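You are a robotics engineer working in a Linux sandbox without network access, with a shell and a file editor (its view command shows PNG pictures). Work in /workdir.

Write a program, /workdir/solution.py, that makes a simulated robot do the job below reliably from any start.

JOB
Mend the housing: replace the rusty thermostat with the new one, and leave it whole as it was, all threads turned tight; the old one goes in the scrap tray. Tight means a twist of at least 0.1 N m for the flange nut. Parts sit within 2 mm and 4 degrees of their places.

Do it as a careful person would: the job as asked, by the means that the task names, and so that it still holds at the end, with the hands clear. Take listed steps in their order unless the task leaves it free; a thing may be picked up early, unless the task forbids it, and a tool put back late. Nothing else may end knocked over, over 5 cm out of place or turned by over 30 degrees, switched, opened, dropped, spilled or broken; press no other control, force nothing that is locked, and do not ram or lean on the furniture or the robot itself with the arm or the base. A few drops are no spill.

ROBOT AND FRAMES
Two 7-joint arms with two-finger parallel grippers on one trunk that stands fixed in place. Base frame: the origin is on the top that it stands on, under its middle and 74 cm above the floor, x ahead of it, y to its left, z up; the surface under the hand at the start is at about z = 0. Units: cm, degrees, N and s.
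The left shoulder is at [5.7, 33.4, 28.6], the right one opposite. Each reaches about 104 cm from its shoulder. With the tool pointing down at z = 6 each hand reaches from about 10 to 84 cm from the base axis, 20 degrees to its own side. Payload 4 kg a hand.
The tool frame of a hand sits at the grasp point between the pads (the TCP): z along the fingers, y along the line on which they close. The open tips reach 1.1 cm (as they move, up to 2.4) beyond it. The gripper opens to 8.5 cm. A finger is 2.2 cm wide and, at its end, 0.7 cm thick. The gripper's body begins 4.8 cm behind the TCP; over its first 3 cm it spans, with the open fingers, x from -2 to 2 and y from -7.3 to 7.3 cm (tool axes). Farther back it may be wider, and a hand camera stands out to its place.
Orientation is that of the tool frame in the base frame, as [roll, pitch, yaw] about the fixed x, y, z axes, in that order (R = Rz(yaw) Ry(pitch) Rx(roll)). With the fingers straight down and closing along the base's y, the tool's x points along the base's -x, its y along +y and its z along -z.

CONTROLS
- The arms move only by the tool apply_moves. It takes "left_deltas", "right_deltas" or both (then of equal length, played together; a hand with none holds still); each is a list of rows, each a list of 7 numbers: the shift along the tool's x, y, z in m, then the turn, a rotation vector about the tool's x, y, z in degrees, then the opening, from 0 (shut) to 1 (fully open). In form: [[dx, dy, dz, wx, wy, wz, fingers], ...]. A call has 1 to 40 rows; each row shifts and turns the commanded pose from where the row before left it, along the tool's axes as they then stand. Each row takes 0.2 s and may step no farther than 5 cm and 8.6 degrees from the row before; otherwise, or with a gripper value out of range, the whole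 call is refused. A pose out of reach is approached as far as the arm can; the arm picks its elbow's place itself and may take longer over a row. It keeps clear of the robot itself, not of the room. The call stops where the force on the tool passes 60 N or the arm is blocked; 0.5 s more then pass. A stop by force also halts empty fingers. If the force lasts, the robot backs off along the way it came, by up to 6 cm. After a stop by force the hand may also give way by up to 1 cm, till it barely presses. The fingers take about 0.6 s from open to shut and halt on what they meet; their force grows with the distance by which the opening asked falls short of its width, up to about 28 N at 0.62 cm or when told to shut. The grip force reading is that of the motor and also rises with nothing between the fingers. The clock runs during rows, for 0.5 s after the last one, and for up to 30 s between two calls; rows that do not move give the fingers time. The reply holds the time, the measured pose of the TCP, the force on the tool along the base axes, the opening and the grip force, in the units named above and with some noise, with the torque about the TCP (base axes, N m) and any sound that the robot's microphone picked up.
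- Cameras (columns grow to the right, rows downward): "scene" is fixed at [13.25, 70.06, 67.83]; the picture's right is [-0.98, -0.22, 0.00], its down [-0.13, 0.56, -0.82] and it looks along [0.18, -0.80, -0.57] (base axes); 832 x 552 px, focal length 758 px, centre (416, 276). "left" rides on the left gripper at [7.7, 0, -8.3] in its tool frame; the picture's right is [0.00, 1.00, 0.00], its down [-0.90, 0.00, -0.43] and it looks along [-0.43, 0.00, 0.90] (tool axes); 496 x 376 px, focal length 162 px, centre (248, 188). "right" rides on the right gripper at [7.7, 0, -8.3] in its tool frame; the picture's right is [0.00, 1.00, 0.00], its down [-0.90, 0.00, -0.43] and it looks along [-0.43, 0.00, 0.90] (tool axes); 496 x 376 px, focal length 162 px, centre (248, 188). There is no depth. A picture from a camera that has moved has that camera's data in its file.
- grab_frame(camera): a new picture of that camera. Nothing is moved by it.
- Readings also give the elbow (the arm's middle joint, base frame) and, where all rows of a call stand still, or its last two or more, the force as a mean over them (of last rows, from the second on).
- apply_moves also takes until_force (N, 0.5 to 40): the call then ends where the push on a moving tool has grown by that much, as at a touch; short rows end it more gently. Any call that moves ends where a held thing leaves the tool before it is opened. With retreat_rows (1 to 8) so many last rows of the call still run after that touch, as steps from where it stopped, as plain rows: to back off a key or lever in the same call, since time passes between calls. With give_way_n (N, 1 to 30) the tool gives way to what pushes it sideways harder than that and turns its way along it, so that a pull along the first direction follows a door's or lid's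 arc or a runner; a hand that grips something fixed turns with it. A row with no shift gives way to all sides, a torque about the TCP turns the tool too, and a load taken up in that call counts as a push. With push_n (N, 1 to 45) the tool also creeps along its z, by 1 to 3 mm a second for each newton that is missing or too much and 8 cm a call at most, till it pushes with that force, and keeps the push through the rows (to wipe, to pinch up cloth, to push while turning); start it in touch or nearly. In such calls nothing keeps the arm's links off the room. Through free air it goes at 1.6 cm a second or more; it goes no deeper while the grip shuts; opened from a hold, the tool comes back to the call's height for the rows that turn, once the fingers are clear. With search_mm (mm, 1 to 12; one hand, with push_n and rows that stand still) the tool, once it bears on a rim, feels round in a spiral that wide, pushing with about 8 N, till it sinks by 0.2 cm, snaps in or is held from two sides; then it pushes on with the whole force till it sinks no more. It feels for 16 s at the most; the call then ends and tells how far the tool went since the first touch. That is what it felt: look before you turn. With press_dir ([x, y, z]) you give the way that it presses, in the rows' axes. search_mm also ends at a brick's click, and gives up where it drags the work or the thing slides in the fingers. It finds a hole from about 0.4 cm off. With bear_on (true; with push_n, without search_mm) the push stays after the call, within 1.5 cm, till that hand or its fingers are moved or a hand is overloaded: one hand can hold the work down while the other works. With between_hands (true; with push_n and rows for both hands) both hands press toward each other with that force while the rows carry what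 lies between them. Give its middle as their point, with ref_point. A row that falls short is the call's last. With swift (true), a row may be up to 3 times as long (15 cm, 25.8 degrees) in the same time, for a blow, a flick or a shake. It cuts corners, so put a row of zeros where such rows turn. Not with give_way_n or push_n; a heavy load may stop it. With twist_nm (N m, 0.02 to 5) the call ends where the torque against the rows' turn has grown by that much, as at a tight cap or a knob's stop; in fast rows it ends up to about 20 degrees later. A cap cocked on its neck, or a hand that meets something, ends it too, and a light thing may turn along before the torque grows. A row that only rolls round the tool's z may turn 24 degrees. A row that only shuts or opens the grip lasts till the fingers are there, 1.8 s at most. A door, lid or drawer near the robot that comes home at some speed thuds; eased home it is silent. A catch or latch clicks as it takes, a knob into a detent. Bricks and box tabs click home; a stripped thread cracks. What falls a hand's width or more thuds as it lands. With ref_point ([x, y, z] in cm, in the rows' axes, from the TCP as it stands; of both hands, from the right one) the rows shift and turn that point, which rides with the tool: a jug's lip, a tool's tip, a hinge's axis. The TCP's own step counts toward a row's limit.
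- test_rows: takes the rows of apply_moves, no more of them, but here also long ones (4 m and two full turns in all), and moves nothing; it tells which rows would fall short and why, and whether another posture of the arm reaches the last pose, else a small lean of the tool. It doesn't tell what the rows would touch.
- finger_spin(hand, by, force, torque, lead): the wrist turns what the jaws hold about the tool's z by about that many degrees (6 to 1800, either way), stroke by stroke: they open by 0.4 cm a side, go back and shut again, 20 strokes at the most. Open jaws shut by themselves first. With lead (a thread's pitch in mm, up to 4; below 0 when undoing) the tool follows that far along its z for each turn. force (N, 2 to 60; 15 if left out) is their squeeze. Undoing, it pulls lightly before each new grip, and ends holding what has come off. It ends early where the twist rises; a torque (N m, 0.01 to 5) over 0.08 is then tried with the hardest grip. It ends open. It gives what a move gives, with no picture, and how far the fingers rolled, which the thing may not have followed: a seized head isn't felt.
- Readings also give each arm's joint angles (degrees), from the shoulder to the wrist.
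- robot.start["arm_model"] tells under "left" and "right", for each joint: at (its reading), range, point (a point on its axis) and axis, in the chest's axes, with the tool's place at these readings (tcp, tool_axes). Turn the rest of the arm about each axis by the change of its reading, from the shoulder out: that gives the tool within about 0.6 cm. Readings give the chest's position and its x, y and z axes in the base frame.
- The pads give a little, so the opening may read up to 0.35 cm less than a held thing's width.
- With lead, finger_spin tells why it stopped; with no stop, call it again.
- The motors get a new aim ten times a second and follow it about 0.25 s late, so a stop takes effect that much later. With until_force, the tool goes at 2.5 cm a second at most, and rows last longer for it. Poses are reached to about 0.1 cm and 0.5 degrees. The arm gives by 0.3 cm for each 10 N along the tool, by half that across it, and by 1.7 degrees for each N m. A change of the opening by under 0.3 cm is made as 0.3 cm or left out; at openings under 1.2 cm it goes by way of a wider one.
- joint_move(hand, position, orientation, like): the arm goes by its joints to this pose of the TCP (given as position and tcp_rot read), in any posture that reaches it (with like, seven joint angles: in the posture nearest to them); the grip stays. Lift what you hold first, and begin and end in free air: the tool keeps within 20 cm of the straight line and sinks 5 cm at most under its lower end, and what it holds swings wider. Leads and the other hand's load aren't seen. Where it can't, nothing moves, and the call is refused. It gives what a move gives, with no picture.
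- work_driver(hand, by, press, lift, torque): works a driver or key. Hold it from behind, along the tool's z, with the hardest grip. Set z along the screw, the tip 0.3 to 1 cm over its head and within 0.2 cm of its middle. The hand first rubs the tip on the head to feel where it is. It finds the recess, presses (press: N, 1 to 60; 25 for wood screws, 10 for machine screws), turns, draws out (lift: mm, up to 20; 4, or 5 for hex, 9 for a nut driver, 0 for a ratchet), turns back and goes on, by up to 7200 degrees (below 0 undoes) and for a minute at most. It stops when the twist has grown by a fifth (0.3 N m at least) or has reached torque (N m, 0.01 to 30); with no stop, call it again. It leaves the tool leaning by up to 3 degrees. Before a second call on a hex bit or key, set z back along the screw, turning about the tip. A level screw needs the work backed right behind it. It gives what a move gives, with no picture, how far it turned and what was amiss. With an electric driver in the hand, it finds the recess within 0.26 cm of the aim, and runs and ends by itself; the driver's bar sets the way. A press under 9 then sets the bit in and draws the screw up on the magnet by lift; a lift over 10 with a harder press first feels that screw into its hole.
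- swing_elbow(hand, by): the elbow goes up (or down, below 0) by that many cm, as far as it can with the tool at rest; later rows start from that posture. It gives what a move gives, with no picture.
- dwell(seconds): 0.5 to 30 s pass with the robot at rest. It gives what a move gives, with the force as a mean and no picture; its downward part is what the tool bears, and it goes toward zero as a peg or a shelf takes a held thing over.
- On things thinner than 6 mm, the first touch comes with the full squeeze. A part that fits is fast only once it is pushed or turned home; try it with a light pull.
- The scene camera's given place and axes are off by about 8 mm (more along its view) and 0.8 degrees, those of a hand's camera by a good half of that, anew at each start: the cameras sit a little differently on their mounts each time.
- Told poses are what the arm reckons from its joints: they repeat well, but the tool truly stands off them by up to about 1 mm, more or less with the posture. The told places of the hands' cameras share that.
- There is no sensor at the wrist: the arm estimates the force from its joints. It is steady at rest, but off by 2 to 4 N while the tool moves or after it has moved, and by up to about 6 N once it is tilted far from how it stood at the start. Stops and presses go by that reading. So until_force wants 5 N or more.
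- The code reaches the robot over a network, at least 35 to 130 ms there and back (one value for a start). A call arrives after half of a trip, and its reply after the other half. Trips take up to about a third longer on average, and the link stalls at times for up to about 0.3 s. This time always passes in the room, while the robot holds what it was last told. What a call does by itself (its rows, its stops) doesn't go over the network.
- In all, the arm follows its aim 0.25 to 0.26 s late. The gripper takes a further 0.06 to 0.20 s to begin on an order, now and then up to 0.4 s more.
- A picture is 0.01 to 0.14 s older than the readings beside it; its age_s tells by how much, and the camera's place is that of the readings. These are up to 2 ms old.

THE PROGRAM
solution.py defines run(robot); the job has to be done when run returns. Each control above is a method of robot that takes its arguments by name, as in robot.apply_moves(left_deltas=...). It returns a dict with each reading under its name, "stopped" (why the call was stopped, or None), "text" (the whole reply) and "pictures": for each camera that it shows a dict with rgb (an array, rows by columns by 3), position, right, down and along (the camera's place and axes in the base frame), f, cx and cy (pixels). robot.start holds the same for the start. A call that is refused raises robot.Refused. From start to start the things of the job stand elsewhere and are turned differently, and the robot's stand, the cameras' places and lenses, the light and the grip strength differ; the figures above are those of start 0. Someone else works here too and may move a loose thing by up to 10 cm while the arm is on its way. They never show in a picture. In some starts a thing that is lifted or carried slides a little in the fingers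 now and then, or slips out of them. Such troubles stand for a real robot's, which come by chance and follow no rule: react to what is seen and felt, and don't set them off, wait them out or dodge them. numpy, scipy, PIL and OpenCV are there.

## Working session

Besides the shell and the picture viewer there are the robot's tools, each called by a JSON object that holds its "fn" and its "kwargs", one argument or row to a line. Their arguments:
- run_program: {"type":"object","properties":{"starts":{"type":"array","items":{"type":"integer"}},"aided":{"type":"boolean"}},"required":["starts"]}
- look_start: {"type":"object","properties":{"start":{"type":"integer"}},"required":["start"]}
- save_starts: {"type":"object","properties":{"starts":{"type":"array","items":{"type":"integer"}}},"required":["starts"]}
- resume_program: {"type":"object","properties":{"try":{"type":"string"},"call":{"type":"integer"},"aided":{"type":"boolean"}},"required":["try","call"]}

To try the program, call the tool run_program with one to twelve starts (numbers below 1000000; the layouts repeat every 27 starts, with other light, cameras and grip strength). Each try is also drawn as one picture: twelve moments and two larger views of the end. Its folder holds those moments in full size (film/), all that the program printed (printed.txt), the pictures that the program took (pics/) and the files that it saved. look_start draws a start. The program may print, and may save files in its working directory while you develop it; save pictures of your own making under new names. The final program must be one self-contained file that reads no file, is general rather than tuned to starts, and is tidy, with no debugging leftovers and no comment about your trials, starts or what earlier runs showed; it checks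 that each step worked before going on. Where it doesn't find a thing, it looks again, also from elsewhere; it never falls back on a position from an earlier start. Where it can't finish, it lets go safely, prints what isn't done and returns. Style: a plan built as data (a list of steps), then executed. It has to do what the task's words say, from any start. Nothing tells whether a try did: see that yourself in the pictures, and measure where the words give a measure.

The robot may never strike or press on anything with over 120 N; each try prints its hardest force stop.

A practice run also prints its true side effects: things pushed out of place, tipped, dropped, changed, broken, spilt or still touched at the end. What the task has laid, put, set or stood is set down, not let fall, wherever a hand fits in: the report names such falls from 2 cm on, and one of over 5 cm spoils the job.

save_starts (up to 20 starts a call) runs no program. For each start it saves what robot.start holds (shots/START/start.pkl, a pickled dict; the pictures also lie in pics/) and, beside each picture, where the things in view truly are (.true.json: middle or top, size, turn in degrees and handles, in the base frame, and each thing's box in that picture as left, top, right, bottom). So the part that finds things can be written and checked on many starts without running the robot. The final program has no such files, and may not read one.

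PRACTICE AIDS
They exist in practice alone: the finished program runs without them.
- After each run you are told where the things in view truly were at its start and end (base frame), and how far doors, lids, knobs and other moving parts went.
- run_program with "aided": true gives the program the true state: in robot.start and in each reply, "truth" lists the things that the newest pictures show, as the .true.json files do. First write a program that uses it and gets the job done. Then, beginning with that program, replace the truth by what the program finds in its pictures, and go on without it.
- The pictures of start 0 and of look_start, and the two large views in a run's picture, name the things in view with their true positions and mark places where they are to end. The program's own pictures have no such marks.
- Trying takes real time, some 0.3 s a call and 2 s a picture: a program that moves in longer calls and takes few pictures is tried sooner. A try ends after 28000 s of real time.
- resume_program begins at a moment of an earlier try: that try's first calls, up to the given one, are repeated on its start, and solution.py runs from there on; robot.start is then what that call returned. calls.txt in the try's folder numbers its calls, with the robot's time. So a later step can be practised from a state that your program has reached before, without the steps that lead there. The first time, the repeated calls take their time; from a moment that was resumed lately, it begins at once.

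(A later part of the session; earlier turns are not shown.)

```bash
cd /workdir && cat src/c_parts.py src/d_arm.py
```

```text
# ---------------------------------------------------------------- the parts

def block(low, high):
    return np.array(list(product(*zip(low, high))), float)


def cone(start, end, radius, end_radius=None):
    turn = Rotation.align_vectors([np.subtract(end, start)], [(0, 0, 1)])[0]
    return np.r_[turn.apply(ring(radius, 0)) + start, turn.apply(ring(end_radius or radius, 0)) + end]


def post(low, high, radius, top_radius=None, y=0.0):
    return cone((0, y, low), (0, y, high), radius, top_radius)


def skin(corners, spacing):
    """Points on and just under the surface of the convex body with these corners."""
    spans = [np.linspace(a, b, int(np.ceil((b - a) / spacing)) + 1) for a, b in zip(corners.min(0), corners.max(0))]
    points = np.stack(np.meshgrid(*spans), axis=-1).reshape(-1, 3)
    planes = np.unique(ConvexHull(corners).equations.round(4), axis=0)
    outside = (points @ planes[:, :3].T + planes[:, 3]).max(axis=1)
    return np.r_[corners, points[(outside < 0.01) & (outside > -spacing)]]


def outline(channel, step, corners, count=6, **options):
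    """The sides of a level polygon whose corners run anticlockwise."""
    sides = [straight_edge(channel, step, corners[i - 1], corner,
                           np.cross(corner - corners[i - 1], (0, 0, 1)) / np.linalg.norm(corner - corners[i - 1]),
                           count) for i, corner in enumerate(corners)]
    return Edge(channel, step, np.concatenate([side.points for side in sides]),
                np.concatenate([side.normals for side in sides]), **options)


@dataclass(eq=False)
class Kind:
    """A kind of thing, in a frame at the middle of its foot: its convex pieces by colour, and how it looks upright."""
    pieces: dict
    looks: list = field(default_factory=list)
    least: float = 0.6
    turn_looks: list = field(default_factory=list)
    period: float = 360.0
    grip_height: float = 0.0
    grip_width: float = 0.0
    open_width: float = 0.0

    def __post_init__(self):
        self.bodies = [piece for pieces in self.pieces.values() for piece in pieces]
        self.corners = np.concatenate(self.bodies)
        self.solid = np.concatenate([skin(body, 0.2 if np.ptp(body) < 25 else 0.3) for body in self.bodies])
        self.middle = self.solid.mean(axis=0)
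        self.radius = np.linalg.norm(self.corners - self.middle, axis=1).max()


STUD_Y, STUD_TOP, NECK_TOP, BOSS_HEIGHT, SEAT_Z, TRAY_FLOOR = 4.8, 10.7, 7.5, 2.4, 4.7, 0.4
BOLTS = [(x, y, 0.55) for x in (5.88, -4.87) for y in (8.87, -8.87)]
STUD_ENDS = [(0, y, STUD_TOP) for y in (STUD_Y, -STUD_Y)]
ARCH = [(-1.9, 3.0), (-0.6, 4.6), (0.6, 4.6), (1.9, 3.0)]
TENT = np.array([(x, y, z) for y in (-21, 21) for x, z in ((-9.65, 0), (0, 26.5), (9.65, 0))])


def flange(low, high):
    return np.concatenate([post(low, high, 3.0), *(post(low, high, 1.1, y=y) for y in (STUD_Y, -STUD_Y))])


TRUNK = Kind({"any": [post(0, 50, 5, y=33) + (6, 0, 0), post(0, 50, 5, y=-33) + (6, 0, 0), post(0, 50, 5)]})

LEAFLET = Kind(
    pieces={"any": [TENT]},
    looks=[Patch("foreign", border((-9, -20), (-4, 20), 0, 8) @ [[1, 0, 2.75], [0, 1, 0], [0, 0, 0]] + (0, 0, 26.5)),
           straight_edge("foreign", 0.7, TENT[0], TENT[3], (-1, 0, 0), 16, reach=2.0),
           *(straight_edge("foreign", 0.7, TENT[at], TENT[at + 1], (0, side, 0), 8, reach=2.0, weight=0.5)
             for at, side in ((0, -1), (3, 1)))],
    least=0.4)

HOUSING = Kind(
    pieces={"red": [block((-6, -10, 0), (7, 10, 0.5))],
            "grey": [block((-3.75, -7.3, 0.5), (4.7, 7.3, 4)), post(4, NECK_TOP, 3.45), flange(4, NECK_TOP),
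                     *(post(NECK_TOP, STUD_TOP, 0.4, y=y) for y in (STUD_Y, -STUD_Y)),
                     cone((0.85, -7.3, 2.3), (0.85, -11.9, 2.3), 1.0)],
            "any": [cone((0, 7.3, 2.3), (0, 11.3, 2.3), 1.2)]},
    looks=[Patch("red", border((-5.4, -9.4), (6.4, 9.4), 0.4), hideable=True),
           Patch("wood", border((-7, -11), (8, 11), 0), 0.5, hideable=True),
           Patch("grey", np.r_[border((-3, -6.5), (4, 6.5), 3, 4), np.linspace((0, 0, 8), (0, 0, 14), 3),
                               np.linspace((-1, 0, 14), (-5, 0, 14), 4)]),
           Patch("green", ring(0.3, (0, 10.6, 2.3), 4), 0.5, hideable=True)])

TRAY = Kind(
    pieces={"red": [block((-7, -5.5, 0), (7, 5.5, TRAY_FLOOR)),
                    *(block((-7, side * 5.1, 0), (7, side * 5.5, 3)) for side in (1, -1)),
                    *(block((side * 6.6, -5.5, 0), (side * 7, 5.5, 3)) for side in (1, -1))]},
    looks=[Patch("red", border((-6.5, -5), (6.5, 5), 1.5)), Patch("foreign", border((-4, -3), (4, 3), 0.5, 3), 0.5),
           Patch("wood", border((-7.6, -6.1), (7.6, 6.1), 1.5), hideable=True),
           outline("redness", 0.3, border((-7, -5.5), (7, 5.5), 3, 1), reach=1.0)],
    period=180)

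NUT = Kind(
    pieces={"brass": [post(0, 0.2, 0.85), post(0.2, 1.1, 0.7)]},
    looks=[round_edge("brass", 0.7, 0.75, (0, 0, 0.55), 12, reach=0.6),
           Patch("brass", ring(0.35, (0, 0, 0.55), 6), 0.5),
           round_edge("light", -0.8, 0.38, (0, 0, 1.1), 16)],
    turn_looks=[outline("redness", -0.08, ring(0.75, (0, 0, 1.1), 6), 4, reach=0.08)],
    least=0.5, period=60, grip_height=2.75, grip_width=1.28, open_width=2.6)

OUTLET = Kind(
    pieces={"grey": [post(0, 0.6, 3.45), flange(0, 0.6), post(0.6, 2, 2.8), post(2, 4, 2.8, 1.5),
                     np.r_[post(4, 5.2, 1.5), cone((-0.4, 0, 6.1), (-0.5, 0, 6.2), 1.5), cone((-1.3, 0, 6.5), (-1.4, 0, 6.5), 1.5)],
                     cone((-1.3, 0, 6.5), (-5.85, 0, 6.5), 1.5, 1.6),
                     *(post(0, BOSS_HEIGHT, 1.1, y=y) for y in (STUD_Y, -STUD_Y))]},
    looks=[Patch("grey", np.r_[ring(2.2, (0, 0, 2), 8), np.linspace((0, -5, 1.5), (0, 5, 1.5), 6),
                               np.linspace((-1, 0, 6.5), (-5.3, 0, 6.5), 6)]),
           *(straight_edge("grey", 0.7, (-1.5, side * 1.5, 6.5), (-5.5, side * 1.5, 6.5), (0, side, 0),
                           reach=0.8, weight=0.25) for side in (1, -1)),
           *(round_edge("light", -0.6, 0.45, (0, y, BOSS_HEIGHT), 16, weight=0.75) for y in (STUD_Y, -STUD_Y))],
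    least=0.75, grip_height=6.7, grip_width=3.0, open_width=5.1)

CAGE, SEAL = post(0, 2.45, 1.6), post(2.45, 2.8, 2.7)
BRIDGE = np.array([(x, y, z) for x, z in ARCH for y in (0.6, -0.6)])

THERMOSTAT = Kind(
    pieces={"brass": [CAGE], "dark": [SEAL], "grey": [BRIDGE, post(2.45, 2.8, 2.4)]},
    looks=[round_edge("light", 0.6, 2.39, (0, 0, 2.8), 32), round_edge("light", -0.6, 2.68, (0, 0, 2.7), 32, weight=0.5),
           round_edge("foreign", 0.7, 2.7, (0, 0, 2.7), 16, reach=0.7)],
    turn_looks=[*(straight_edge("light", 0.12, (a[0], side * 0.6, a[1]), (b[0], side * 0.6, b[1]), (0, side, 0),
                                signed=False) for side in (1, -1) for a, b in zip(ARCH, ARCH[1:])),
                *(straight_edge("light", 0.12, (side * 0.6, -0.6, 4.6), (side * 0.6, 0.6, 4.6), (side, 0, 0),
                                signed=False) for side in (1, -1))],
    least=0.45, period=180, grip_height=5.6, grip_width=1.2, open_width=3.0)

RUSTY = replace(
    THERMOSTAT, pieces={"rust": [CAGE, BRIDGE, post(2.45, 2.8, 2.4)], "dark": [SEAL]},
    looks=[round_edge("rust", 0.7, 2.39, (0, 0, 2.8), 32, reach=0.7),
           round_edge("light", -0.4, 2.68, (0, 0, 2.7), 32, weight=0.5),
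           Patch("rust", np.r_[ring(1.8, (0, 0, 2.8), 12), ring(0.4, (0, 0, 3.5), 4)], 0.5)])


def best_turn(kind, views, frame):
    """The pose turned about its own axis to where the part's flats show best."""
    if not kind.turn_looks:
        return frame
    poses = frame @ np.array([pose(turn=(0, 0, yaw)) for yaw in np.arange(0, kind.period, 2.0)])
    return poses[agreement(kind.turn_looks, views, poses).argmax()]


def dark_spot(view, channel, centre, inner, outer, reach):
    """The place, level with `centre`, where the channel is lowest against its surroundings."""
    for half, spacing in ((reach, 0.1), (0.12, 0.015)):
        places = around(centre, half, spacing)[:, None]
        (outside,), (inside,) = (view.sample(places + ring(radius, 0), channel) for radius in (outer, inner))
        contrast = np.tanh((outside - inside) / 0.5)
        scores = contrast.mean(axis=1) - 0.5 * contrast.std(axis=1)
        centre = places[scores.argmax(), 0]
    return centre, scores.max()


def calibrate(views, housing):
    """The camera's mount and the housing's pose that put the bolts and studs where the views show them."""
    marks = [*((bolt, "redness", 0.4, 0.95, 0.4) for bolt in BOLTS),
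             *((end, "yellowness", 0.15, 0.55, 0.2) for end in STUD_ENDS)]

    def misses(unknowns):
        for view in views:
            view.remount(unknowns[:6])
        frame = standing((*unknowns[6:8], 0), unknowns[8])
        return np.r_[np.ravel([view.pixels(placed(frame, mark)) - pixel for view, mark, pixel in sightings]),
                     0.2 * unknowns[:6]]

    unknowns = np.r_[np.zeros(6), housing[:2, 3], yaw_of(housing)]
    for reach, scale in ((1.3, 1.5), (0.4, 0.4)):
        sightings = []
        for view, (mark, channel, inner, outer, least) in product(views, marks):
            place, score = dark_spot(view, channel, placed(housing, mark), inner, outer, reach)
            if score > least:
                sightings.append((view, mark, view.pixels(place)))
        unknowns = least_squares(misses, unknowns, loss="cauchy", f_scale=scale).x
        housing = standing((*unknowns[6:8], 0), unknowns[8])
        matched = (np.linalg.norm(misses(unknowns)[:-6].reshape(-1, 2), axis=1) < 1).sum()
    if matched < 2 * len(views):
        raise Trouble("the bolts and studs of the housing don't show clearly")
    return unknowns[:6], housing


# ---------------------------------------------------------------- the arms

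FULL_WIDTH, ROW_TURN, MOST_ROWS, TOUCH, PITCH_MM = 8.5, 8.0, 40, 6.0, 1.25
EASY_JOINTS = np.array([(-140, 140), (-110, 110), (-90, 90), (28, 143), (-140, 140), (8, 112), (-165, 165)])


@lru_cache
def gripper_solid(width):
    """Points of the fingers, the palm, the camera and the wrist in the tool's frame."""
    pad, tip = width / 2, fingertip(width)
    finger = np.concatenate([skin(block((-1.1, pad, tip - 0.9), (1.1, pad + 0.75, tip)), 0.4),
                             skin(block((-1.1, pad, tip - 3.8), (1.1, pad + 1.3, tip - 0.9)), 0.6),
                             skin(block((-2, pad, -6), (2, pad + 3.1, tip - 4.1)), 1.0),
                             skin(block((-2, 0, -8), (2, 6 + 0.15 * width, -5.2)), 1.0)])
    return np.concatenate([finger, finger * (1, -1, 1), skin(block((3, -2.3, -11), (10.8, 2.3, -7.2)), 1.2),
                           skin(block((4, -4.5, -21), (8, 4.5, -16)), 2.0),
                           *(ring(5, (0, 0, z), 20) for z in np.arange(-36, -8, 2))])


class Arm:
    """One arm: its readings, its reach and its moves."""

    def __init__(self, robot, side):
        self.robot, self.side, self.sign = robot, side, 1 if side == "left" else -1
        model = robot.start["arm_model"][side]
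        points = np.array([*model["point"], model["tcp"]]) + robot.start["chest position"]
        self.shoulder = np.r_[points[0, :2], points[1, 2]]
        self.links = np.linalg.norm(np.diff(points[1::2], axis=0), axis=1)
        self.mount, self.trim = np.zeros(6), np.zeros(3)
        self.load, self.grip, self.unreached = None, None, []
        self.opening = FULL_WIDTH
        self.read(robot.start)

    def order(self, control, **arguments):
        try:
            return control(**arguments)
        except self.robot.Refused as refusal:
            raise Trouble(f"the {self.side} arm refused a move: {refusal}") from refusal

    def read(self, reply, aim=None):
        """Take in a reply. The motors' aim is only nudged by the reading while the tool follows it closely."""
        place, turn, self.joints, self.width = (
            reply[f"{self.side}_{name}"] for name in ("position", "tcp_rot", "joint angles", "gripper_width"))
        self.tool = pose(place + self.trim, Rotation.from_euler("xyz", turn, degrees=True).as_matrix())
        self.stopped = reply["stopped"] or ""
        followed = aim is not None and not self.stopped and np.less(apart(aim, self.tool), (0.4, 2)).all()
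        self.aim = between(aim, self.tool, 4)[0] if followed else self.tool

    def look(self):
        picture = self.order(self.robot.grab_frame, camera=self.side)["pictures"][self.side]
        return View({**picture, "position": picture["position"] + self.trim}, self.tool, self.width, self.mount)

    def bearing(self, place):
        return np.degrees(np.arctan2(place[1] - self.shoulder[1], place[0] - self.shoulder[0]))

    def facing(self, place, yaw=0.0):
        """The tool pointing down, at this yaw from the middle of the wrist's range."""
        return pointing_down(place, self.bearing(place) + 180 + yaw)

    def posture(self, tool):
        """The joint angles that reach a tool pose with the elbow up."""
        upper, fore, hand = self.links
        wrist = tool[:3, 3] - hand * tool[:3, 2]
        span, bearing = wrist - self.shoulder, self.bearing(wrist)
        elbow = np.arccos(np.clip((span @ span - upper ** 2 - fore ** 2) / (2 * upper * fore), -1, 1))
        rise = np.arctan2(np.hypot(*span[:2]), span[2]) - np.arctan2(fore * np.sin(elbow), upper + fore * np.cos(elbow))
        rest = (turned((0, 0, bearing)) @ turned((0, np.degrees(rise + elbow), 0))).T @ tool[:3, :3]
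        swivel, bend, roll = np.degrees([np.arctan2(rest[1, 2], rest[0, 2]), np.arccos(np.clip(rest[2, 2], -1, 1)),
                                         np.arctan2(rest[2, 1], -rest[2, 0])])
        return np.array([-self.sign * bearing, np.degrees(rise), 0, np.degrees(elbow), self.sign * swivel, bend,
                         wrap(180 + self.sign * roll)])

    def strain(self, tool):
        """Near zero where the arm reaches a pose with ease, infinite where it doesn't reach it."""
        used = abs(self.posture(tool) - EASY_JOINTS.mean(axis=1)) / (np.ptp(EASY_JOINTS, axis=1) / 2)
        failures = sum(distance < 6 and angle < 25 for distance, angle in (apart(tool, u) for u in self.unreached))
        return np.inf if used.max() > 1 else 4 * (used ** 6).sum() + 10 * failures

    def drawn_in(self, tool):
        """The pose, moved toward the arm's base as far as the arm's length demands."""
        upper, fore, hand = self.links
        span = tool[:3, 3] - hand * tool[:3, 2] - self.shoulder
        farthest = np.sqrt((0.98 * (upper + fore)) ** 2 - span[2] ** 2)
        return shifted(tool, span * (1, 1, 0) * min(farthest / np.hypot(*span[:2]) - 1, 0))

    def arc(self, end, stride, samples):
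        """Poses round the arm's base from the tool to `end`, so many to a row, turning the way the wrist can."""
        start = self.aim
        bearing, radii = self.bearing(start[:3, 3]), [np.hypot(*(p[:2, 3] - self.shoulder[:2])) for p in (start, end)]
        sweep = self.bearing(end[:3, 3]) - bearing
        turn = start[:3, :3].T @ turned((0, 0, -sweep)) @ end[:3, :3]
        needed = self.sign * (self.posture(end)[6] - self.joints[6])
        roll = needed + wrap(np.degrees(np.arctan2(turn[1, 0] - turn[0, 1], turn[0, 0] + turn[1, 1])) - needed)
        lean = turn_of(turn @ turned((0, 0, -roll)))
        rows = max(1.1 * apart(start, end)[0] / stride, (abs(sweep - roll) + np.linalg.norm(lean)) / (ROW_TURN - 0.2), 1)
        poses = []
        for share in np.linspace(0, 1, int(np.ceil(rows)) * samples + 1):
            place = turned((0, 0, bearing + share * sweep)) @ (np.interp(share, (0, 1), radii), 0, 0) + self.shoulder
            poses.append(pose((*place[:2], np.interp(share, (0, 1), (start[2, 3], end[2, 3]))),
                              turned((0, 0, share * sweep)) @ start[:3, :3] @ turned(share * lean)
                              @ turned((0, 0, share * roll))))
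        return np.array(poses)

    def send(self, poses, stride, **options):
        """Play the rows that lead through the poses, till they end or are stopped."""
        while poses:
            steps = [self.aim]
            for target in poses:
                distance, angle = apart(steps[-1], target)
                steps += between(steps[-1], target, int(np.ceil(max(distance / stride, angle / ROW_TURN, 1))))
            steps, poses = steps[:MOST_ROWS + 1], steps[MOST_ROWS + 1:]
            changes = np.linalg.inv(steps[:-1]) @ steps[1:]
            rows = np.c_[changes[:, :3, 3] / 100, turn_of(changes[:, :3, :3]), [self.opening / FULL_WIDTH] * len(changes)]
            self.read(self.order(self.robot.apply_moves, **{f"{self.side}_deltas": rows.tolist()}, **options), steps[-1])
            if self.load and (self.width < 0.6 or "left the tool" in self.stopped):
                self.lose_load()
            if self.stopped:
                return

    def lose_load(self):
        lost, self.load = self.load, None
        lost.pose, lost.known = self.tool @ self.grip, False
        raise Trouble(f"the {lost.name} slipped out")

    def go(self, *poses, stride=4.8):
        self.send(poses, stride)
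        if not self.stopped and apart(self.tool, poses[-1])[0] > 0.25:
            self.send(poses[-1:], stride)
        if np.greater(apart(self.tool, poses[-1]), (0.8, 4)).any():
            self.unreached.append(poses[-1])
            raise Trouble(f"the {self.side} hand didn't arrive: {self.stopped or 'out of reach'}")

    def feel(self, target, stride, force=TOUCH):
        """Move toward a pose till something resists; tells whether it did."""
        self.send([target], stride, until_force=force)
        return bool(self.stopped)

    def open_to(self, width):
        self.opening = min(width, FULL_WIDTH)
        self.send([self.aim] * 2, 1.0)

    def spin(self, by, **options):
        """Turn a nut stroke by stroke along its thread; tells how far the fingers rolled."""
        reply = self.order(self.robot.finger_spin, hand=self.side, by=by, lead=np.sign(by) * PITCH_MM, **options)
        self.read(reply)
        self.opening = self.width
        return abs(reply["fingers rolled"])

    def straighten(self, target):
        """Go by the joints to a pose in free air, with the elbow up."""
        turn = Rotation.from_matrix(target[:3, :3]).as_euler("xyz", degrees=True)
        self.read(self.order(self.robot.joint_move, hand=self.side, position=(target[:3, 3] - self.trim).tolist(),
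                             orientation=turn.tolist(), like=self.posture(target).tolist()))
```

```bash
cd /workdir && cat src/e_bench.py
```

```text
# ---------------------------------------------------------------- the bench

CELL, MAP_LOW, MAP_HIGH = 0.2, np.array([-16, -84]), np.array([88, 84])
CELLS = lattice(MAP_LOW, MAP_HIGH, CELL)
LOW, HIGH, TALLEST, COLUMN = 12.0, 34.0, 28.0, 5.0


def cells_of(points):
    index = np.clip(np.round((points[..., :2] - MAP_LOW) / CELL).astype(int), 0, np.array(CELLS.shape[:2]) - 1)
    return index[..., 0], index[..., 1]


def disc(radius):
    return cv2.getStructuringElement(cv2.MORPH_ELLIPSE, (2 * round(radius / CELL) + 1,) * 2)


def depth_in(mask):
    return cv2.distanceTransform(mask.astype(np.uint8), cv2.DIST_L2, 5) * CELL


def shortfall(relief, tools, solid):
    """How far each tool pose must rise for the solid that it carries to clear the relief."""
    points = placed(tools, solid)
    return (relief[cells_of(points)] - points[..., 2]).max(axis=-1)


@dataclass(eq=False)
class Thing:
    """A part on the bench; `home` is its place in the housing, if it has one."""
    name: str
    kind: Kind
    home: np.ndarray = None
    fitted: bool = False
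    pose: np.ndarray = None
    known: bool = False


class Bench:
    """What stands where, and the ways of the arms between it."""

    def __init__(self, robot, things):
        self.arms = [Arm(robot, side) for side in ("right", "left")]
        self.things = {thing.name: thing for thing in things}
        self.housing = self.things["housing"]
        self.bare = np.zeros(CELLS.shape[:2], bool)

    def relief(self, margin, without=()):
        """The height of what stands on each cell; what was never seen as bare top counts as a steep heap."""
        heights = np.zeros(self.bare.shape, np.float32)
        for thing in self.things.values():
            if thing.pose is not None and thing not in without:
                points = placed(thing.pose, thing.kind.solid)
                np.maximum.at(heights, cells_of(points), points[:, 2])
        bare = cv2.morphologyEx(self.bare.astype(np.uint8), cv2.MORPH_CLOSE, disc(0.6))
        heights = np.maximum(heights, np.minimum(4 * depth_in(cv2.morphologyEx(bare, cv2.MORPH_OPEN, disc(0.8)) == 0), TALLEST))
        for foot in ((0, 0), *(arm.shoulder[:2] for arm in self.arms)):
            heights[np.linalg.norm(CELLS[..., :2] - foot, axis=2) < COLUMN] = 60
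        return cv2.dilate(heights, disc(margin))

    def note(self, thing, frame):
        thing.pose, thing.known = frame, True
        footprint = np.zeros(self.bare.shape, np.uint8)
        footprint[cells_of(placed(frame, thing.kind.solid))] = 1
        self.bare |= cv2.dilate(footprint, disc(2.0)) > 0

    def look(self, arm):
        view = arm.look()
        wood, seen = view.sample(CELLS, "wood", "seen")
        ahead = (CELLS - view.camera[:3, 3]) @ view.camera[:3, 2] > 2
        self.bare |= (wood * seen > 0.7) & ahead
        return view

    def travel(self, arm, target):
        """Take the tool over everything in the way to the target, or as near above it as is clear."""
        for other in self.arms:
            if other is not arm:
                self.park(other)
        self.cross(arm, target)

    def cross(self, arm, target):
        stride, gap = (2.0, 1.2) if arm.load else (4.5, 1.5)
        way, solid = arm.arc(target, stride, 4), gripper_solid(arm.width)
        if arm.load:
            solid = np.r_[solid, placed(arm.grip, arm.load.kind.solid[::7])]
            way[1:-1, 2, 3] = min(way[0, 2, 3], way[-1, 2, 3])
        else:
            solid = np.r_[solid, gripper_solid(arm.opening)]
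            way[1:-1, 2, 3] = np.maximum(way[1:-1, 2, 3], LOW if apart(arm.tool, target)[0] > 6 else 0)
        for margin in (0.6 if arm.load else 1.2, 0.2):
            floor = way[:, 2, 3] + np.maximum(shortfall(self.relief(margin, [arm.load]), way, solid) + gap, 0)
            if floor.max() < HIGH + 8:
                break
        else:
            arm.unreached.append(target)
            raise Trouble(f"the {arm.side} hand has no free way")
        hump = np.minimum(np.maximum.accumulate(floor), np.maximum.accumulate(floor[::-1])[::-1])
        way[:, 2, 3] = maximum_filter1d(hump, 9)
        if way[0, 2, 3] > arm.aim[2, 3] + 0.2:
            arm.go(*map(arm.drawn_in, between(arm.aim, way[0], 2)), stride=stride * 0.6)
        arm.go(*map(arm.drawn_in, way[4::4]))
        if way[-1, 2, 3] > floor[-1] + 0.3:
            arm.feel(arm.drawn_in(raised(way[-1], floor[-1] - way[-1, 2, 3])), 0.5, 2 * TOUCH)

    def look_from(self, arm, target):
        self.travel(arm, target)
        return self.look(arm)

    def park(self, arm):
        rest = arm.facing(arm.shoulder * (1, 1, 0) + (30, 26 * arm.sign, HIGH))
        if apart(arm.tool, rest)[0] > 3:
            self.cross(arm, raised(arm.aim, HIGH - arm.aim[2, 3]))
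            self.cross(arm, rest)
            if abs(arm.joints[2]) > 25:
                arm.straighten(rest)

    def switch_cost(self, arm):
        """Calling up the arm that is farther from the housing costs a little."""
        return 3.0 * (arm is max(self.arms, key=lambda each: apart(each.tool, self.housing.pose)[0]))

    def view_over(self, place, height, yaw=0.0):
        """A picture from above a place, by the arm that gets there best."""
        options = [(arm, arm.facing((*place[:2], height), yaw)) for arm in self.arms]
        arm, tool = min(options, key=lambda option: option[0].strain(option[1]) + self.switch_cost(option[0]))
        if arm.strain(tool) == np.inf:
            return None
        return self.look_from(arm, tool)

    def views_round(self, place, height):
        """Slanting pictures of a place from all sides that one arm gets to."""
        def tools(arm):
            over = [arm.facing((*place[:2], height), yaw) for yaw in (-45, 45)]
            beside = [over[0] @ pose((-3, side * height, 0)) for side in (1, -1)] + [
                over[1] @ pose((-3, side * height, 0)) for side in (-1, 1)]
            return [tool for tool in beside + over if arm.strain(tool) < np.inf][:4]

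        arm = max(self.arms, key=lambda each: 4 * len(tools(each)) - self.switch_cost(each))
        views = []
        for tool in tools(arm):
            arm.opening = FULL_WIDTH
            with suppress(Trouble):
                views.append(self.look_from(arm, tool))
        return views

    def free_places(self, thing, room, count=6):
        """Places on the bare top with room round them, the nearest to the thing first."""
        places = around(self.housing.pose[:3, 3], 36, 1.0)
        space = depth_in(self.relief(0.2, [thing]) < 0.05)[cells_of(places)]
        reach = np.array([np.linalg.norm(places[:, :2] - arm.shoulder[:2], axis=1) for arm in self.arms])
        costs = np.linalg.norm(places - thing.pose[:3, 3] * (1, 1, 0), axis=1) + 4 * np.maximum(room - space, 0)
        costs += 3 * np.maximum(18 - places[:, 0], 0)
        costs[(space < 0.7 * room) | (abs(reach - 46).min(axis=0) > 17)] = np.inf
        found = []
        while len(found) < count and costs.min() < np.inf:
            found.append(places[costs.argmin()])
            costs[np.linalg.norm(places - found[-1], axis=1) < 4] = np.inf
        return found
```

```bash
cd /workdir && cat src/f_job.py; cat dev/harness.py dev/lab.py dev/build.sh dev/lg.sh dev/x2.py dev/a4.py
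```

```text
# ---------------------------------------------------------------- the job

HOVER, SEATED_NM, SNUG_NM = 5.0, 0.15, 0.25
CALIBRATION_VIEWS = [(0, 30, 0), (-9, 20, 0), (0, 20, 0), (9, 20, 0), (0, 20, 45), (0, 20, 90), (0, 20, -45), (0, 20, -90)]


def alike(kind, frame, period=None):
    """The poses that a part can't tell from this one."""
    return [frame @ pose(turn=(0, 0, yaw)) for yaw in np.arange(0, 360, period or kind.period)]


def grips(kind):
    """The tool poses that hold a part from above, in its own frame."""
    return [pointing_down((0, 0, kind.grip_height), yaw) for yaw in np.arange(0, 360, min(kind.period, 180))]


class Job(Bench):
    def survey(self):
        for arm in self.arms:
            arm.go(shifted(arm.tool, (0, 3 * arm.sign, max(HIGH + 2 - arm.tool[2, 3], 0))))
        for arm in self.arms:
            arm.straighten(pointing_down(arm.shoulder * (1, 1, 0) + (30, -6 * arm.sign, HIGH), 180))
        views = [self.look(arm) for arm in self.arms]
        frame, score = search(HOUSING.looks, views, lattice((12, -30), (54, 36), 1.5).reshape(-1, 3),
                              np.arange(0, 360, 15), 1.5)[0]
        self.trace("housing", None, score=score)
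        if score < HOUSING.least:
            raise Trouble("the housing isn't in sight")
        self.mount_all(frame)
        for arm in self.arms:
            centre = self.housing.pose[:3, 3]
            views = [self.look_from(arm, arm.facing(centre + (0, aside, height), yaw))
                     for aside, height, yaw in CALIBRATION_VIEWS]
            arm.mount, frame = calibrate(views, self.housing.pose)
            if arm is self.arms[0]:
                self.mount_all(frame)
            else:
                offset = self.housing.pose[:3, 3] - frame[:3, 3]
                arm.trim, arm.tool, arm.aim = arm.trim + offset, shifted(arm.tool, offset), shifted(arm.aim, offset)
            self.trace("calibrated", arm, frame=frame)
        for name in ("tray", "new thermostat"):
            self.find(self.things[name], views[:4])

    def mount_all(self, frame):
        self.note(self.housing, frame)
        for thing in self.things.values():
            if thing.fitted:
                self.note(thing, frame @ thing.home)

    def spot(self, thing, views, places, spacing):
        kind = thing.kind
        for other in self.things.values():
            if other is not thing and other.known and other.kind is kind:
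                places = places[np.linalg.norm(places - other.pose[:3, 3], axis=1) > 1.5]
        yaws = [0] if kind.turn_looks else np.arange(0, kind.period, 12)
        frame, score = search(kind.looks, views, places, yaws, spacing, 3)[0]
        return best_turn(kind, views, frame), score

    def find(self, thing, views=()):
        spacing = thing.kind.spacing
        everywhere = lattice((4, -46), (60, 56), spacing).reshape(-1, 3)
        centre = self.housing.pose[:3, 3]
        lookouts = [centre + (x, y, 0) for x, y in ((-8, 18), (-8, -18), (6, 26), (6, -26), (-14, 0))]
        if thing.pose is not None:
            lookouts.insert(0, thing.pose[:3, 3])
        while True:
            if views:
                frame, score = self.spot(thing, views, everywhere, spacing)
                self.trace("find", None, thing=thing, frame=frame, score=score)
                if score > 0.75 * thing.kind.least:
                    return self.note(thing, frame)
            if not lookouts:
                raise Trouble(f"the {thing.name} isn't in sight")
            place = lookouts.pop(0)
            views = [view for view in (self.view_over(place, 22, yaw) for yaw in (-40, 40)) if view]

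    def choose(self, thing, goals, fitting):
        """The arm, the grip and the goal that make the easiest carry."""
        relief, solid = self.relief(0.2, [thing]), gripper_solid(thing.kind.open_width)
        options = []
        for arm, grip in product(self.arms, grips(thing.kind)):
            start = thing.pose @ grip
            cost = arm.strain(start) + self.switch_cost(arm)
            if cost == np.inf or not thing.fitted and shortfall(relief, start, solid) > 0:
                continue
            for goal in goals:
                end = goal @ grip
                if fitting or shortfall(relief, end, solid) <= 0:
                    roll = abs(arm.posture(end)[6] - arm.posture(start)[6])
                    options.append((cost + arm.strain(end) + roll / 60 + apart(start, end)[0] / 4, arm, grip, goal))
        cost, *best = min(options, key=lambda option: option[0], default=(np.inf,))
        if cost == np.inf:
            raise Trouble(f"neither hand can carry the {thing.name}")
        return best

    def reach_for(self, arm, thing, grip):
        """Put the open fingers round a thing, after a last look at it."""
        kind = thing.kind
        arm.opening = kind.open_width
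        view = self.look_from(arm, raised(thing.pose @ grip, HOVER))
        if not thing.fitted:
            frame, score = fit(kind.looks, [view], thing.pose, (0.4, 0.4, 0, 0, 0, 0 if kind.turn_looks else 3))
            frame = best_turn(kind, [view], frame)
            self.trace("hover", arm, thing=thing, frame=frame, score=score)
            if score < kind.least:
                thing.known = False
                raise Trouble(f"the {thing.name} isn't where it was")
            self.note(thing, min(alike(kind, frame), key=lambda each: apart(each, thing.pose)[1]))
        self.trace("hover fitted", arm, thing=thing)
        target = thing.pose @ grip
        arm.go(raised(target, arm.aim[2, 3] - target[2, 3]), stride=1.5)
        if arm.feel(target, 0.5) and arm.feel(target, 0.2):
            thing.known = thing.fitted
            raise Trouble(f"the fingers met something over the {thing.name}")

    def close_on(self, arm, thing, grip):
        kind = thing.kind
        for turn in (25, 20, 0):
            arm.open_to(0)
            if kind is not NUT or not turn or not 0.07 < arm.width - kind.grip_width < 0.3:
                break
            arm.open_to(kind.open_width)
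            arm.go(arm.aim @ pose(turn=(0, 0, -turn * arm.sign * np.sign(arm.joints[6]))))
        self.trace("closed", arm, thing=thing)
        if abs(arm.width - kind.grip_width) > 0.3:
            thing.known = thing.fitted
            raise Trouble(f"the fingers didn't close on the {thing.name}")
        self.take_up(arm, thing, np.linalg.inv(grip))

    def take_up(self, arm, thing, held):
        arm.load, arm.grip, arm.opening, thing.fitted = thing, held, 0, False

    def check_hold(self, arm):
        """Measure how the load sits between the fingers now."""
        thing, view = arm.load, self.look(arm)
        spread = (0.1, 0.1, 0.4, 0, 0, 1) if thing.kind is OUTLET else (0, 0, 0.4, 0, 0, 0)
        frame, score = fit(thing.kind.looks, [view], arm.tool @ arm.grip, spread)
        self.trace("hold", arm, thing=thing, frame=frame, score=score)
        if score > (0.8 if thing.kind is OUTLET else 0.3):
            arm.grip = np.linalg.inv(arm.tool) @ frame

    def carry(self, arm, goal):
        for _ in range(2):
            self.travel(arm, raised(goal @ np.linalg.inv(arm.grip), 1.0))
            self.check_hold(arm)

    def lower(self, arm, goal, mouth=0.0):
        """Lower the load till it touches, slowly where it enters; tells how far above its goal it ended."""
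        target = goal @ np.linalg.inv(arm.grip)
        arm.go(raised(target, arm.aim[2, 3] - target[2, 3]), stride=1.5)
        for height, stride in ((mouth + 0.4, 0.4), (mouth - 0.4, 0.1), (0.4, 0.3), (-0.8, 0.1)):
            if arm.aim[2, 3] > target[2, 3] + height + 0.05 and arm.feel(raised(target, height), stride):
                break
        self.trace("lowered", arm, thing=arm.load, frame=goal)
        return arm.tool[2, 3] - target[2, 3]

    def let_go(self, arm, frame):
        thing, arm.load = arm.load, None
        arm.open_to(thing.kind.open_width)
        self.note(thing, frame)
        arm.go(raised(arm.aim, HOVER), stride=2.0)
        view = self.look(arm)
        found, score = fit(thing.kind.looks, [view], frame, (0.2, 0.2, 0, 0, 0, 0 if thing.kind.turn_looks else 2))
        self.trace("let go", arm, thing=thing, frame=found, score=score)
        return found, score

    def fetch(self, thing, goals, fitting):
        if not thing.known:
            self.find(thing)
        arm, grip, goal = self.choose(thing, goals(), fitting)
        self.reach_for(arm, thing, grip)
        self.close_on(arm, thing, grip)
        return arm, goal

    def parking(self, thing):
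        room = 6.0 if thing.kind is NUT else 10.0
        return [goal for place in self.free_places(thing, room)
                for goal in alike(thing.kind, standing(place, yaw_of(thing.pose)), 30)]

    def set_down(self, arm, goal):
        thing = arm.load
        self.carry(arm, goal)
        self.lower(arm, goal)
        self.note(thing, self.let_go(arm, goal)[0])

    def unscrew(self, name):
        nut = self.things[name]
        if not nut.fitted:
            return nut.known or self.find(nut)
        arm, grip, _ = self.choose(nut, self.parking(nut), False)
        self.reach_for(arm, nut, grip)
        for _ in range(6):
            arm.spin(-1800, force=25)
            self.trace("spun", arm, thing=nut)
            if arm.stopped:
                break
        if "come off" not in arm.stopped:
            raise Trouble(f"the {name} doesn't come off")
        self.take_up(arm, nut, np.linalg.inv(grip))
        self.check_hold(arm)
        nut.pose = arm.tool @ arm.grip
        goals = self.parking(nut)
        self.set_down(arm, min(goals, key=lambda goal: self.place_cost(arm, goal)))

    def place_cost(self, arm, goal):
        end = goal @ np.linalg.inv(arm.grip)
        return arm.strain(end) + abs(arm.posture(end)[6] - arm.joints[6]) / 120 + apart(arm.tool, end)[0] / 4

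    def lift_off(self, name):
        thing = self.things[name]
        if thing.fitted:
            self.set_down(*self.fetch(thing, lambda: self.parking(thing), False))

    def scrap(self, name):
        thing, tray = self.things[name], self.things["tray"]
        self.find(tray)
        arm, goal = self.fetch(thing, lambda: alike(thing.kind, raised(tray.pose, TRAY_FLOOR), 15), False)
        self.set_down(arm, goal)

    def seat(self, name):
        thing = self.things[name]
        home = self.housing.pose @ thing.home
        arm, goal = self.fetch(thing, lambda: alike(thing.kind, home), True)
        self.carry(arm, goal)
        mouth = STUD_TOP - NECK_TOP if thing.kind is OUTLET else 0.4
        for offset in [(0, 0, 0), *ring(0.12, 0, 4), *ring(0.24, 0, 8)]:
            left = self.lower(arm, shifted(goal, offset), mouth)
            if left < (0.5 if thing.kind is OUTLET else 0.3):
                break
            arm.go(raised(arm.aim, 0.6), stride=0.3)
            self.check_hold(arm)
        else:
            raise Trouble(f"the {name} doesn't go in")
        self.let_go(arm, goal)
        thing.fitted = True

    def screw_on(self, name):
        nut = self.things[name]
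        home = self.housing.pose @ nut.home
        mouth = raised(home, STUD_TOP - home[2, 3])
        arm, goal = self.fetch(nut, lambda: alike(NUT, mouth, 30), True)
        self.carry(arm, goal)
        for offset in [(0, 0, 0), *ring(0.15, 0, 4)]:
            self.lower(arm, shifted(goal, offset))
            arm.send([arm.aim @ pose(turn=(0, 0, 96))], 1.0, push_n=TOUCH)
            self.trace("turned", arm, thing=nut)
            height = arm.tool[2, 3]
            arm.feel(raised(arm.aim, 0.9), 0.1)
            self.trace("pulled", arm, thing=nut, rise=arm.tool[2, 3] - height)
            if arm.tool[2, 3] < height + 0.4:
                break
            self.check_hold(arm)
        else:
            raise Trouble(f"the {name} doesn't catch its thread")
        arm.load = None
        arm.open_to(2.2)
        self.note(nut, home)
        nut.fitted = True
        arm.go(pointing_down(mouth[:3, 3] + (0, 0, NUT.grip_height - 0.2), yaw_of(arm.aim)), stride=0.5)
        stops = 0
        for _ in range(8):
            rolled = arm.spin(1800, force=20, torque=SEATED_NM)
            self.trace("spun", arm, thing=nut, rolled=rolled)
            stops = "torque asked" in arm.stopped and (stops + 1 if rolled < 60 else 1)
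            if stops == 2:
                break
        else:
            raise Trouble(f"the {name} doesn't get tight")
        arm.spin(40, force=20, torque=SNUG_NM)
        self.trace("snug", arm, thing=nut)
        arm.go(raised(arm.aim, HOVER), stride=2.0)
        self.look(arm)
        self.trace("screwed", arm, thing=nut)

    def recover(self):
        for arm in self.arms:
            if arm.load:
                arm.load.pose = arm.tool @ arm.grip
                self.set_down(arm, min(self.parking(arm.load), key=lambda goal: self.place_cost(arm, goal)))
            elif arm.tool[2, 3] < HIGH - 6:
                arm.open_to(max(arm.width + 1.0, 2.2))
                arm.go(raised(arm.aim, HOVER), stride=2.0)

    def leave(self):
        for arm in self.arms:
            self.park(arm)


PLAN = [
    ("find the parts", Job.survey),
    ("take the first nut off", Job.unscrew, "first nut"),
    ("take the second nut off", Job.unscrew, "second nut"),
    ("lift the outlet off", Job.lift_off, "outlet"),
    ("put the rusty thermostat in the tray", Job.scrap, "rusty thermostat"),
    ("seat the new thermostat", Job.seat, "new thermostat"),
    ("put the outlet back", Job.seat, "outlet"),
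    ("screw the first nut on", Job.screw_on, "first nut"),
    ("screw the second nut on", Job.screw_on, "second nut"),
]


def run(robot):
    job = Job(robot, [
        Thing("housing", HOUSING), Thing("tray", TRAY),
        Thing("first nut", NUT, standing((0, STUD_Y, NECK_TOP + BOSS_HEIGHT)), fitted=True),
        Thing("second nut", NUT, standing((0, -STUD_Y, NECK_TOP + BOSS_HEIGHT)), fitted=True),
        Thing("outlet", OUTLET, standing((0, 0, NECK_TOP)), fitted=True),
        Thing("rusty thermostat", RUSTY, standing((0, 0, SEAT_Z), 90), fitted=True),
        Thing("new thermostat", THERMOSTAT, standing((0, 0, SEAT_Z), 90))])
    for number, (words, action, *names) in enumerate(PLAN):
        for attempt in range(4):
            try:
                job.recover()  if attempt else None
                action(job, *names)
                break
            except Trouble as trouble:
                print(f"{words}: {trouble}")
        else:
            print("Not done:", "; ".join(step[0] for step in PLAN[number:]))
            break
    job.leave()


# ================================================================ practice harness (never in the final program)
import pickle as _pickle, time as _time, traceback as _tb
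_LOG = open("log.txt", "w"); _SHOTS = []; _STATE = {"truth": {}, "clock": 0, "calls": 0, "fresh": []}
_NAMES = {"first nut": "flange nut", "second nut": "flange nut", "outlet": "water outlet", "tray": "scrap tray"}
np.set_printoptions(precision=2, suppress=True, linewidth=250)


def _log(*a):
    print(f"{_STATE['clock']:7.1f} #{_STATE['calls']}", *a, file=_LOG, flush=True)


class _Spy:
    def __init__(self, robot):
        self._robot, self.start, self.Refused = robot, robot.start, robot.Refused

    def __getattr__(self, name):
        def call(**kw):
            reply = getattr(self._robot, name)(**kw)
            _STATE["calls"] += 1
            _STATE["clock"] = reply.get("clock", _STATE["clock"])
            _STATE["fresh"] = [t for t in reply.get("truth") or [] if "centre" in t]
            side = kw.get("hand") or kw.get("camera") or ("left" if "left_deltas" in kw else "right")
            if name != "grab_frame" and side + "_position" in reply:
                opts = {k: v for k, v in kw.items() if not k.endswith("deltas") and k not in ("hand", "like", "orientation")}
                sound = [l for l in reply["text"].split("\n") if "sound" in l or "heard" in l or "rolled" in l]
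                _log("   .", name[:6], side[0], len(kw.get(side + "_deltas", ())), opts if name != "joint_move" else "",
                     np.array(reply[side + "_position"]), np.round(reply[side + "_tcp_rot"]), "w", reply[side + "_gripper_width"],
                     "F", np.array(reply[side + "_force"]), "Tz", reply[side + "_wrist_torque"][2],
                     "j", np.round(reply[side + "_joint angles"]).astype(int)[[2, 6]], (reply["stopped"] or "")[:110], *sound)
            _watch()
            if name == "grab_frame":
                _STATE["picture"] = reply["pictures"][side]; _STATE["grabs"] = _STATE.get("grabs", 0) + 1
            return reply
        return call


_SEEN = {}


def _watch():
    job = _STATE.get("job")
    if not job or not hasattr(job, "things"):
        return
    loads = []
    for arm in job.arms:
        if arm.load is not None:
            loads.append(_NAMES.get(arm.load.name, arm.load.name))
            true = _true(arm.load, (arm.tool @ arm.grip)[:3, 3])
            _SEEN["pending", arm.side] = (arm.load, true)
    for name in ("water outlet", "new thermostat", "rusty thermostat", "scrap tray", "flange nut"):
        now = [(*t["centre"], t["tilt"]) for t in _STATE["fresh"] if t["name"] == name]
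        if len(now) == (2 if name == "flange nut" else 1):
            old = _SEEN.get(name)
            if old and name not in loads and _SEEN.get(("free", name)):
                for n in now:
                    if min(np.linalg.norm(np.subtract(n, o)[:3]) + abs(n[3] - o[3]) / 10 for o in old) > 0.8:
                        _log("MOVED", name, old, "->", now)
            _SEEN[name] = now
            _SEEN["free", name] = name not in loads


_read = Arm.read


def _spied_read(arm, reply, aim=None):
    _read(arm, reply, aim)
    load, true = _SEEN.pop(("pending", arm.side), (None, None))
    if load is not None and load is arm.load:
        true = _true(load, (arm.tool @ arm.grip)[:3, 3])
        if true:
            inhand = arm.tool[:3, :3].T @ (true[0] - arm.tool[:3, 3])
            old = _SEEN.get(("inhand", arm.side))
            if old and old[0] is load and old[3] == _STATE["calls"] - 1 - _STATE.get("grabs", 0) and (np.linalg.norm(inhand - old[1]) > 0.28 or abs(true[2] - old[2]) > 2):
                _log("SLIDE", load.name, old[1], old[2], "->", inhand, true[2], "at", true[0], "w", arm.width)
            _SEEN["inhand", arm.side] = (load, inhand, true[2], _STATE["calls"])
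    _STATE["grabs"] = 0


Arm.read = _spied_read


def _true(thing, near):
    found = [t for t in _STATE["fresh"] if t["name"] == _NAMES.get(thing.name, thing.name)]
    if not found:
        return None
    t = min(found, key=lambda t: np.linalg.norm(np.array(t["centre"]) - near))
    yaw = t["yaw"] + (90 if thing.kind in (OUTLET, NUT) else 0)
    place = np.array([*t["centre"][:2], t["foot_top_z"][0]])
    if thing.kind is OUTLET and t["tilt"] < 10:
        place += turned((0, 0, yaw)) @ (1.2, 0, 0)
    return place, yaw, t["tilt"]




def _trace(self, tag, arm, thing=None, frame=None, score=None, **more):
    text = ""
    if tag == "calibrated":
        nuts = [t["centre"] for t in _STATE["fresh"] if t["name"] == "flange nut"]
        text = f"mount {arm.mount} at {frame[:2, 3]} yaw {yaw_of(frame):.2f} " + (f"err {frame[:2, 3] - np.mean(nuts, 0)[:2]}" if len(nuts) == 2 else "")
    elif thing is not None:
        guess = arm.tool @ arm.grip if arm is not None and arm.load is thing else thing.pose
        est = guess if frame is None else frame
        text = f"{thing.name} est {est[:3, 3]} {yaw_of(est):.0f} tilt {tilt_of(est):.0f}"
        true = _true(thing, est[:3, 3])
        if true:
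            text += f" ERR {est[:3, 3] - true[0]} {wrap(yaw_of(est) - true[1], thing.kind.period):.1f} true tilt {true[2]}"
            if arm is not None:
                text += f" inhand {arm.tool[:3, :3].T @ (true[0] - arm.tool[:3, 3])}"
        if arm is not None:
            text += f" w {arm.width}"
    _log(tag.upper(), arm.side[0] if arm else "", text, "" if score is None else f"score {score:.2f}", more or "")
    if _SHOTS:
        _SHOTS[-1].setdefault("tags", []).append((tag, thing and thing.name, frame, score, _STATE["calls"]))


Job.trace = _trace
_look = Arm.look


def _spied_look(arm):
    view = _look(arm)
    picture = dict(_STATE["picture"]); picture["position"] = picture["position"] + arm.trim
    picture["rgb"] = cv2.imencode(".png", np.asarray(picture["rgb"]))[1]
    _SHOTS.append(dict(pic=picture, tool=arm.tool.copy(), w=float(arm.width), side=arm.side, truth=_STATE["fresh"], call=_STATE["calls"],
                       load=arm.load and arm.load.name, grip=arm.grip, mount=arm.mount.copy(), trim=arm.trim.copy(),
                       things={n: (t.pose, t.known, t.fitted) for n, t in _STATE["job"].things.items()}))
    _log("   pic", len(_SHOTS) - 1)
    return view


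Arm.look = _spied_look
_init = Bench.__init__


def _spied_init(self, *a, **k):
    _STATE["job"] = self
    _init(self, *a, **k)


Bench.__init__ = _spied_init
_trouble = Trouble.__init__


def _spied_trouble(self, text):
    _trouble(self, text)
    _log("TROUBLE", text, [(t["name"], t["centre"], t["tilt"]) for t in _STATE["fresh"] if t["name"] in ("flange nut", "water outlet") or "thermo" in t["name"]])


Trouble.__init__ = _spied_trouble
_run = run


def run(robot):
    started = _time.process_time()
    try:
        _run(_Spy(robot))
    except Exception:
        _log(_tb.format_exc()); print(_tb.format_exc()[-700:])
    finally:
        _pickle.dump(dict(shots=_SHOTS, mounts={a.side: a.mount for a in _STATE["job"].arms}, bare=_STATE["job"].bare), open("shots.pkl", "wb"))
        print("end", _STATE["clock"], "s,", _STATE["calls"], "calls,", len(_SHOTS), "pictures, cpu", round(_time.process_time() - started))
# offline helpers on the shots that the harness saves
import os,pickle,time,glob,sys
exec(''.join(open(f'/workdir/src/{f}').read() for f in sorted(os.listdir('/workdir/src')) if f.endswith('.py')))
np.set_printoptions(precision=2,suppress=True,linewidth=220)
def shots(run): return pickle.load(open(f'/workdir/runs/{run}/shots.pkl','rb'))['shots']
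def rgb(s): return cv2.imdecode(s['pic']['rgb'],1)
def view(s): return View({**s['pic'],'rgb':rgb(s)},s['tool'],s['w'],s['mount'])
def tagged(S,tag=None,name=None): return [s for s in S if any((tag in(None,t[0])) and (name in(None,t[1])) for t in s.get('tags',[]))]
def true(s,name): return [t for t in s['truth'] if t['name']==name]
def crop(s,place,half=40,scale=4,img=None,v=None):
    v=v or view(s); u=v.pixels(np.array(place,float)); im=rgb(s)[...,::-1] if img is None else img
    return cv2.resize(cv2.getRectSubPix(np.ascontiguousarray(im),(2*half,2*half),(float(u[0]),float(u[1]))),None,fx=scale,fy=scale,interpolation=cv2.INTER_CUBIC)
def tile(ims,cols,out):
    ims=list(ims)
    while len(ims)%cols: ims.append(np.zeros_like(ims[0]))
    cv2.imwrite(out,np.vstack([np.hstack(ims[i:i+cols]) for i in range(0,len(ims),cols)]))
#!/bin/bash
cd /workdir; cat src/*.py "$@" > solution.py; python3 -c "import ast;ast.parse(open('solution.py').read())" && wc -l solution.py
#!/bin/bash
# lg.sh run from to
awk -v a=$2 -v b=$3 '{n=substr($2,2)+0; if(n>=a && n<=b) print}' /workdir/runs/$1/log.txt | grep -v '   pic' | sed "s/{'until_force': /{U/; s/ the force on the tool changed.*/ F/; s/stopped in row/STOP/; s/    \. apply_/ /; s/\[(.*//; s/  */ /g" | cut -c1-${4:-190}

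# practice: let every part fall somewhere on its way, and photograph where it lands
_RNG = np.random.default_rng()
class _Dropped(Exception): pass
_go = Arm.go
def _dropping_go(arm, *poses, stride=4.8):
    if arm.load and len(poses) > 3 and _STATE.get("drop"):
        k = max(int(len(poses) * _RNG.uniform(0.15, 0.85)), 1)
        steps = [arm.aim, *poses[:k + 2]]
        changes = np.linalg.inv(steps[:-1]) @ steps[1:]
        opening = [0.0] * (k - 1) + [0.55] * (len(changes) - k + 1)
        thing, arm.load = arm.load, None
        arm.read(arm.robot.apply_moves(**{f"{arm.side}_deltas": np.c_[changes[:, :3, 3] / 100, turn_of(changes[:, :3, :3]), opening].tolist()}))
        arm.opening = 0.55 * 8.5
        thing.pose, thing.known = arm.tool @ arm.grip, False
        _log("DROPPED", thing.name, thing.pose[:3, 3])
        raise _Dropped
    _go(arm, *poses, stride=stride)
Arm.go = _dropping_go

def _experiment(job):
    job.survey()
    taken = []
    for action, name in ((Job.unscrew, "first nut"), (Job.unscrew, "second nut"), (Job.lift_off, "outlet"), (Job.scrap, "rusty thermostat"), (Job.seat, "new thermostat")):
        thing = job.things[name]
        _STATE["drop"] = True
        try:
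            action(job, name)
        except _Dropped:
            pass
        except Trouble:
            pass
        _STATE["drop"] = False
        job.recover()
        last, thing.pose = thing.pose[:3, 3], None
        seen = []
        for yaw in (-50, 50):
            try:
                if job.view_over(last, 24, yaw): job.trace("lookout", None, thing=Thing(name, thing.kind, pose=standing(last)))
            except Trouble: pass
            seen += [t for t in _STATE["fresh"] if t["name"] == _NAMES.get(name, name) and all(np.linalg.norm(np.subtract(t["centre"], c)) > 1 for c in taken)
                     and not (name == "first nut" and np.linalg.norm(np.subtract(t["centre"], job.things["second nut"].pose[:3, 3])) < 1)]
        _log("LANDED", name, seen[:1])
        if not seen: continue
        c = np.array(seen[0]["centre"]); taken.append(c)
        stand_in = Thing(name, thing.kind, pose=standing((*c[:2], seen[0]["foot_top_z"][0])))
        thing.pose = stand_in.pose
        n = len(_SHOTS)
        job.views_round(c, 10 if thing.kind is NUT else 14)
        for s in _SHOTS[n:]: s.setdefault("tags", []).append(("round", name, c, None, 0))
PLAN[:] = [("x", _experiment)]
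t0=__import__('time').time()
exec(open('/workdir/dev/lab.py').read())
print('load',time.time()-t0,[len(k.solid) for k in (TRUNK,LEAFLET,HOUSING,TRAY,NUT,OUTLET,THERMOSTAT)],len(gripper_solid(3)))
for run in sorted(glob.glob('/workdir/runs/01[89]_*')):
    run=os.path.basename(run); S=shots(run)[:18]; V=[view(s) for s in S]
    for s,v in zip(S,V): v.remount([x for x in shots(run) if x['side']==s['side']][-1]['mount']) if 0 else None
    tt=[t for s in S for t in true(s,'leaflet')]
    t0=time.time(); r=search(LEAFLET.looks,V[:2]+V[2::8],lattice((44,-40),(80,50),3).reshape(-1,3),np.arange(-45,46,7.5),3,3)
    F,sc=fit(LEAFLET.looks,V,r[0][0],(1,1,0,0,0,2))
    T=standing((*tt[0]['centre'][:2],0),tt[0]['yaw']+90) if tt else np.eye(4)
    print(run,(np.linalg.inv(T)@r[0][0])[:2,3],(np.linalg.inv(T)@F)[:2,3],round(yaw_of(F)-yaw_of(T),1),[round(float(x[1]),2) for x in r],round(float(sc),2),f'{time.time()-t0:.1f}s')
```

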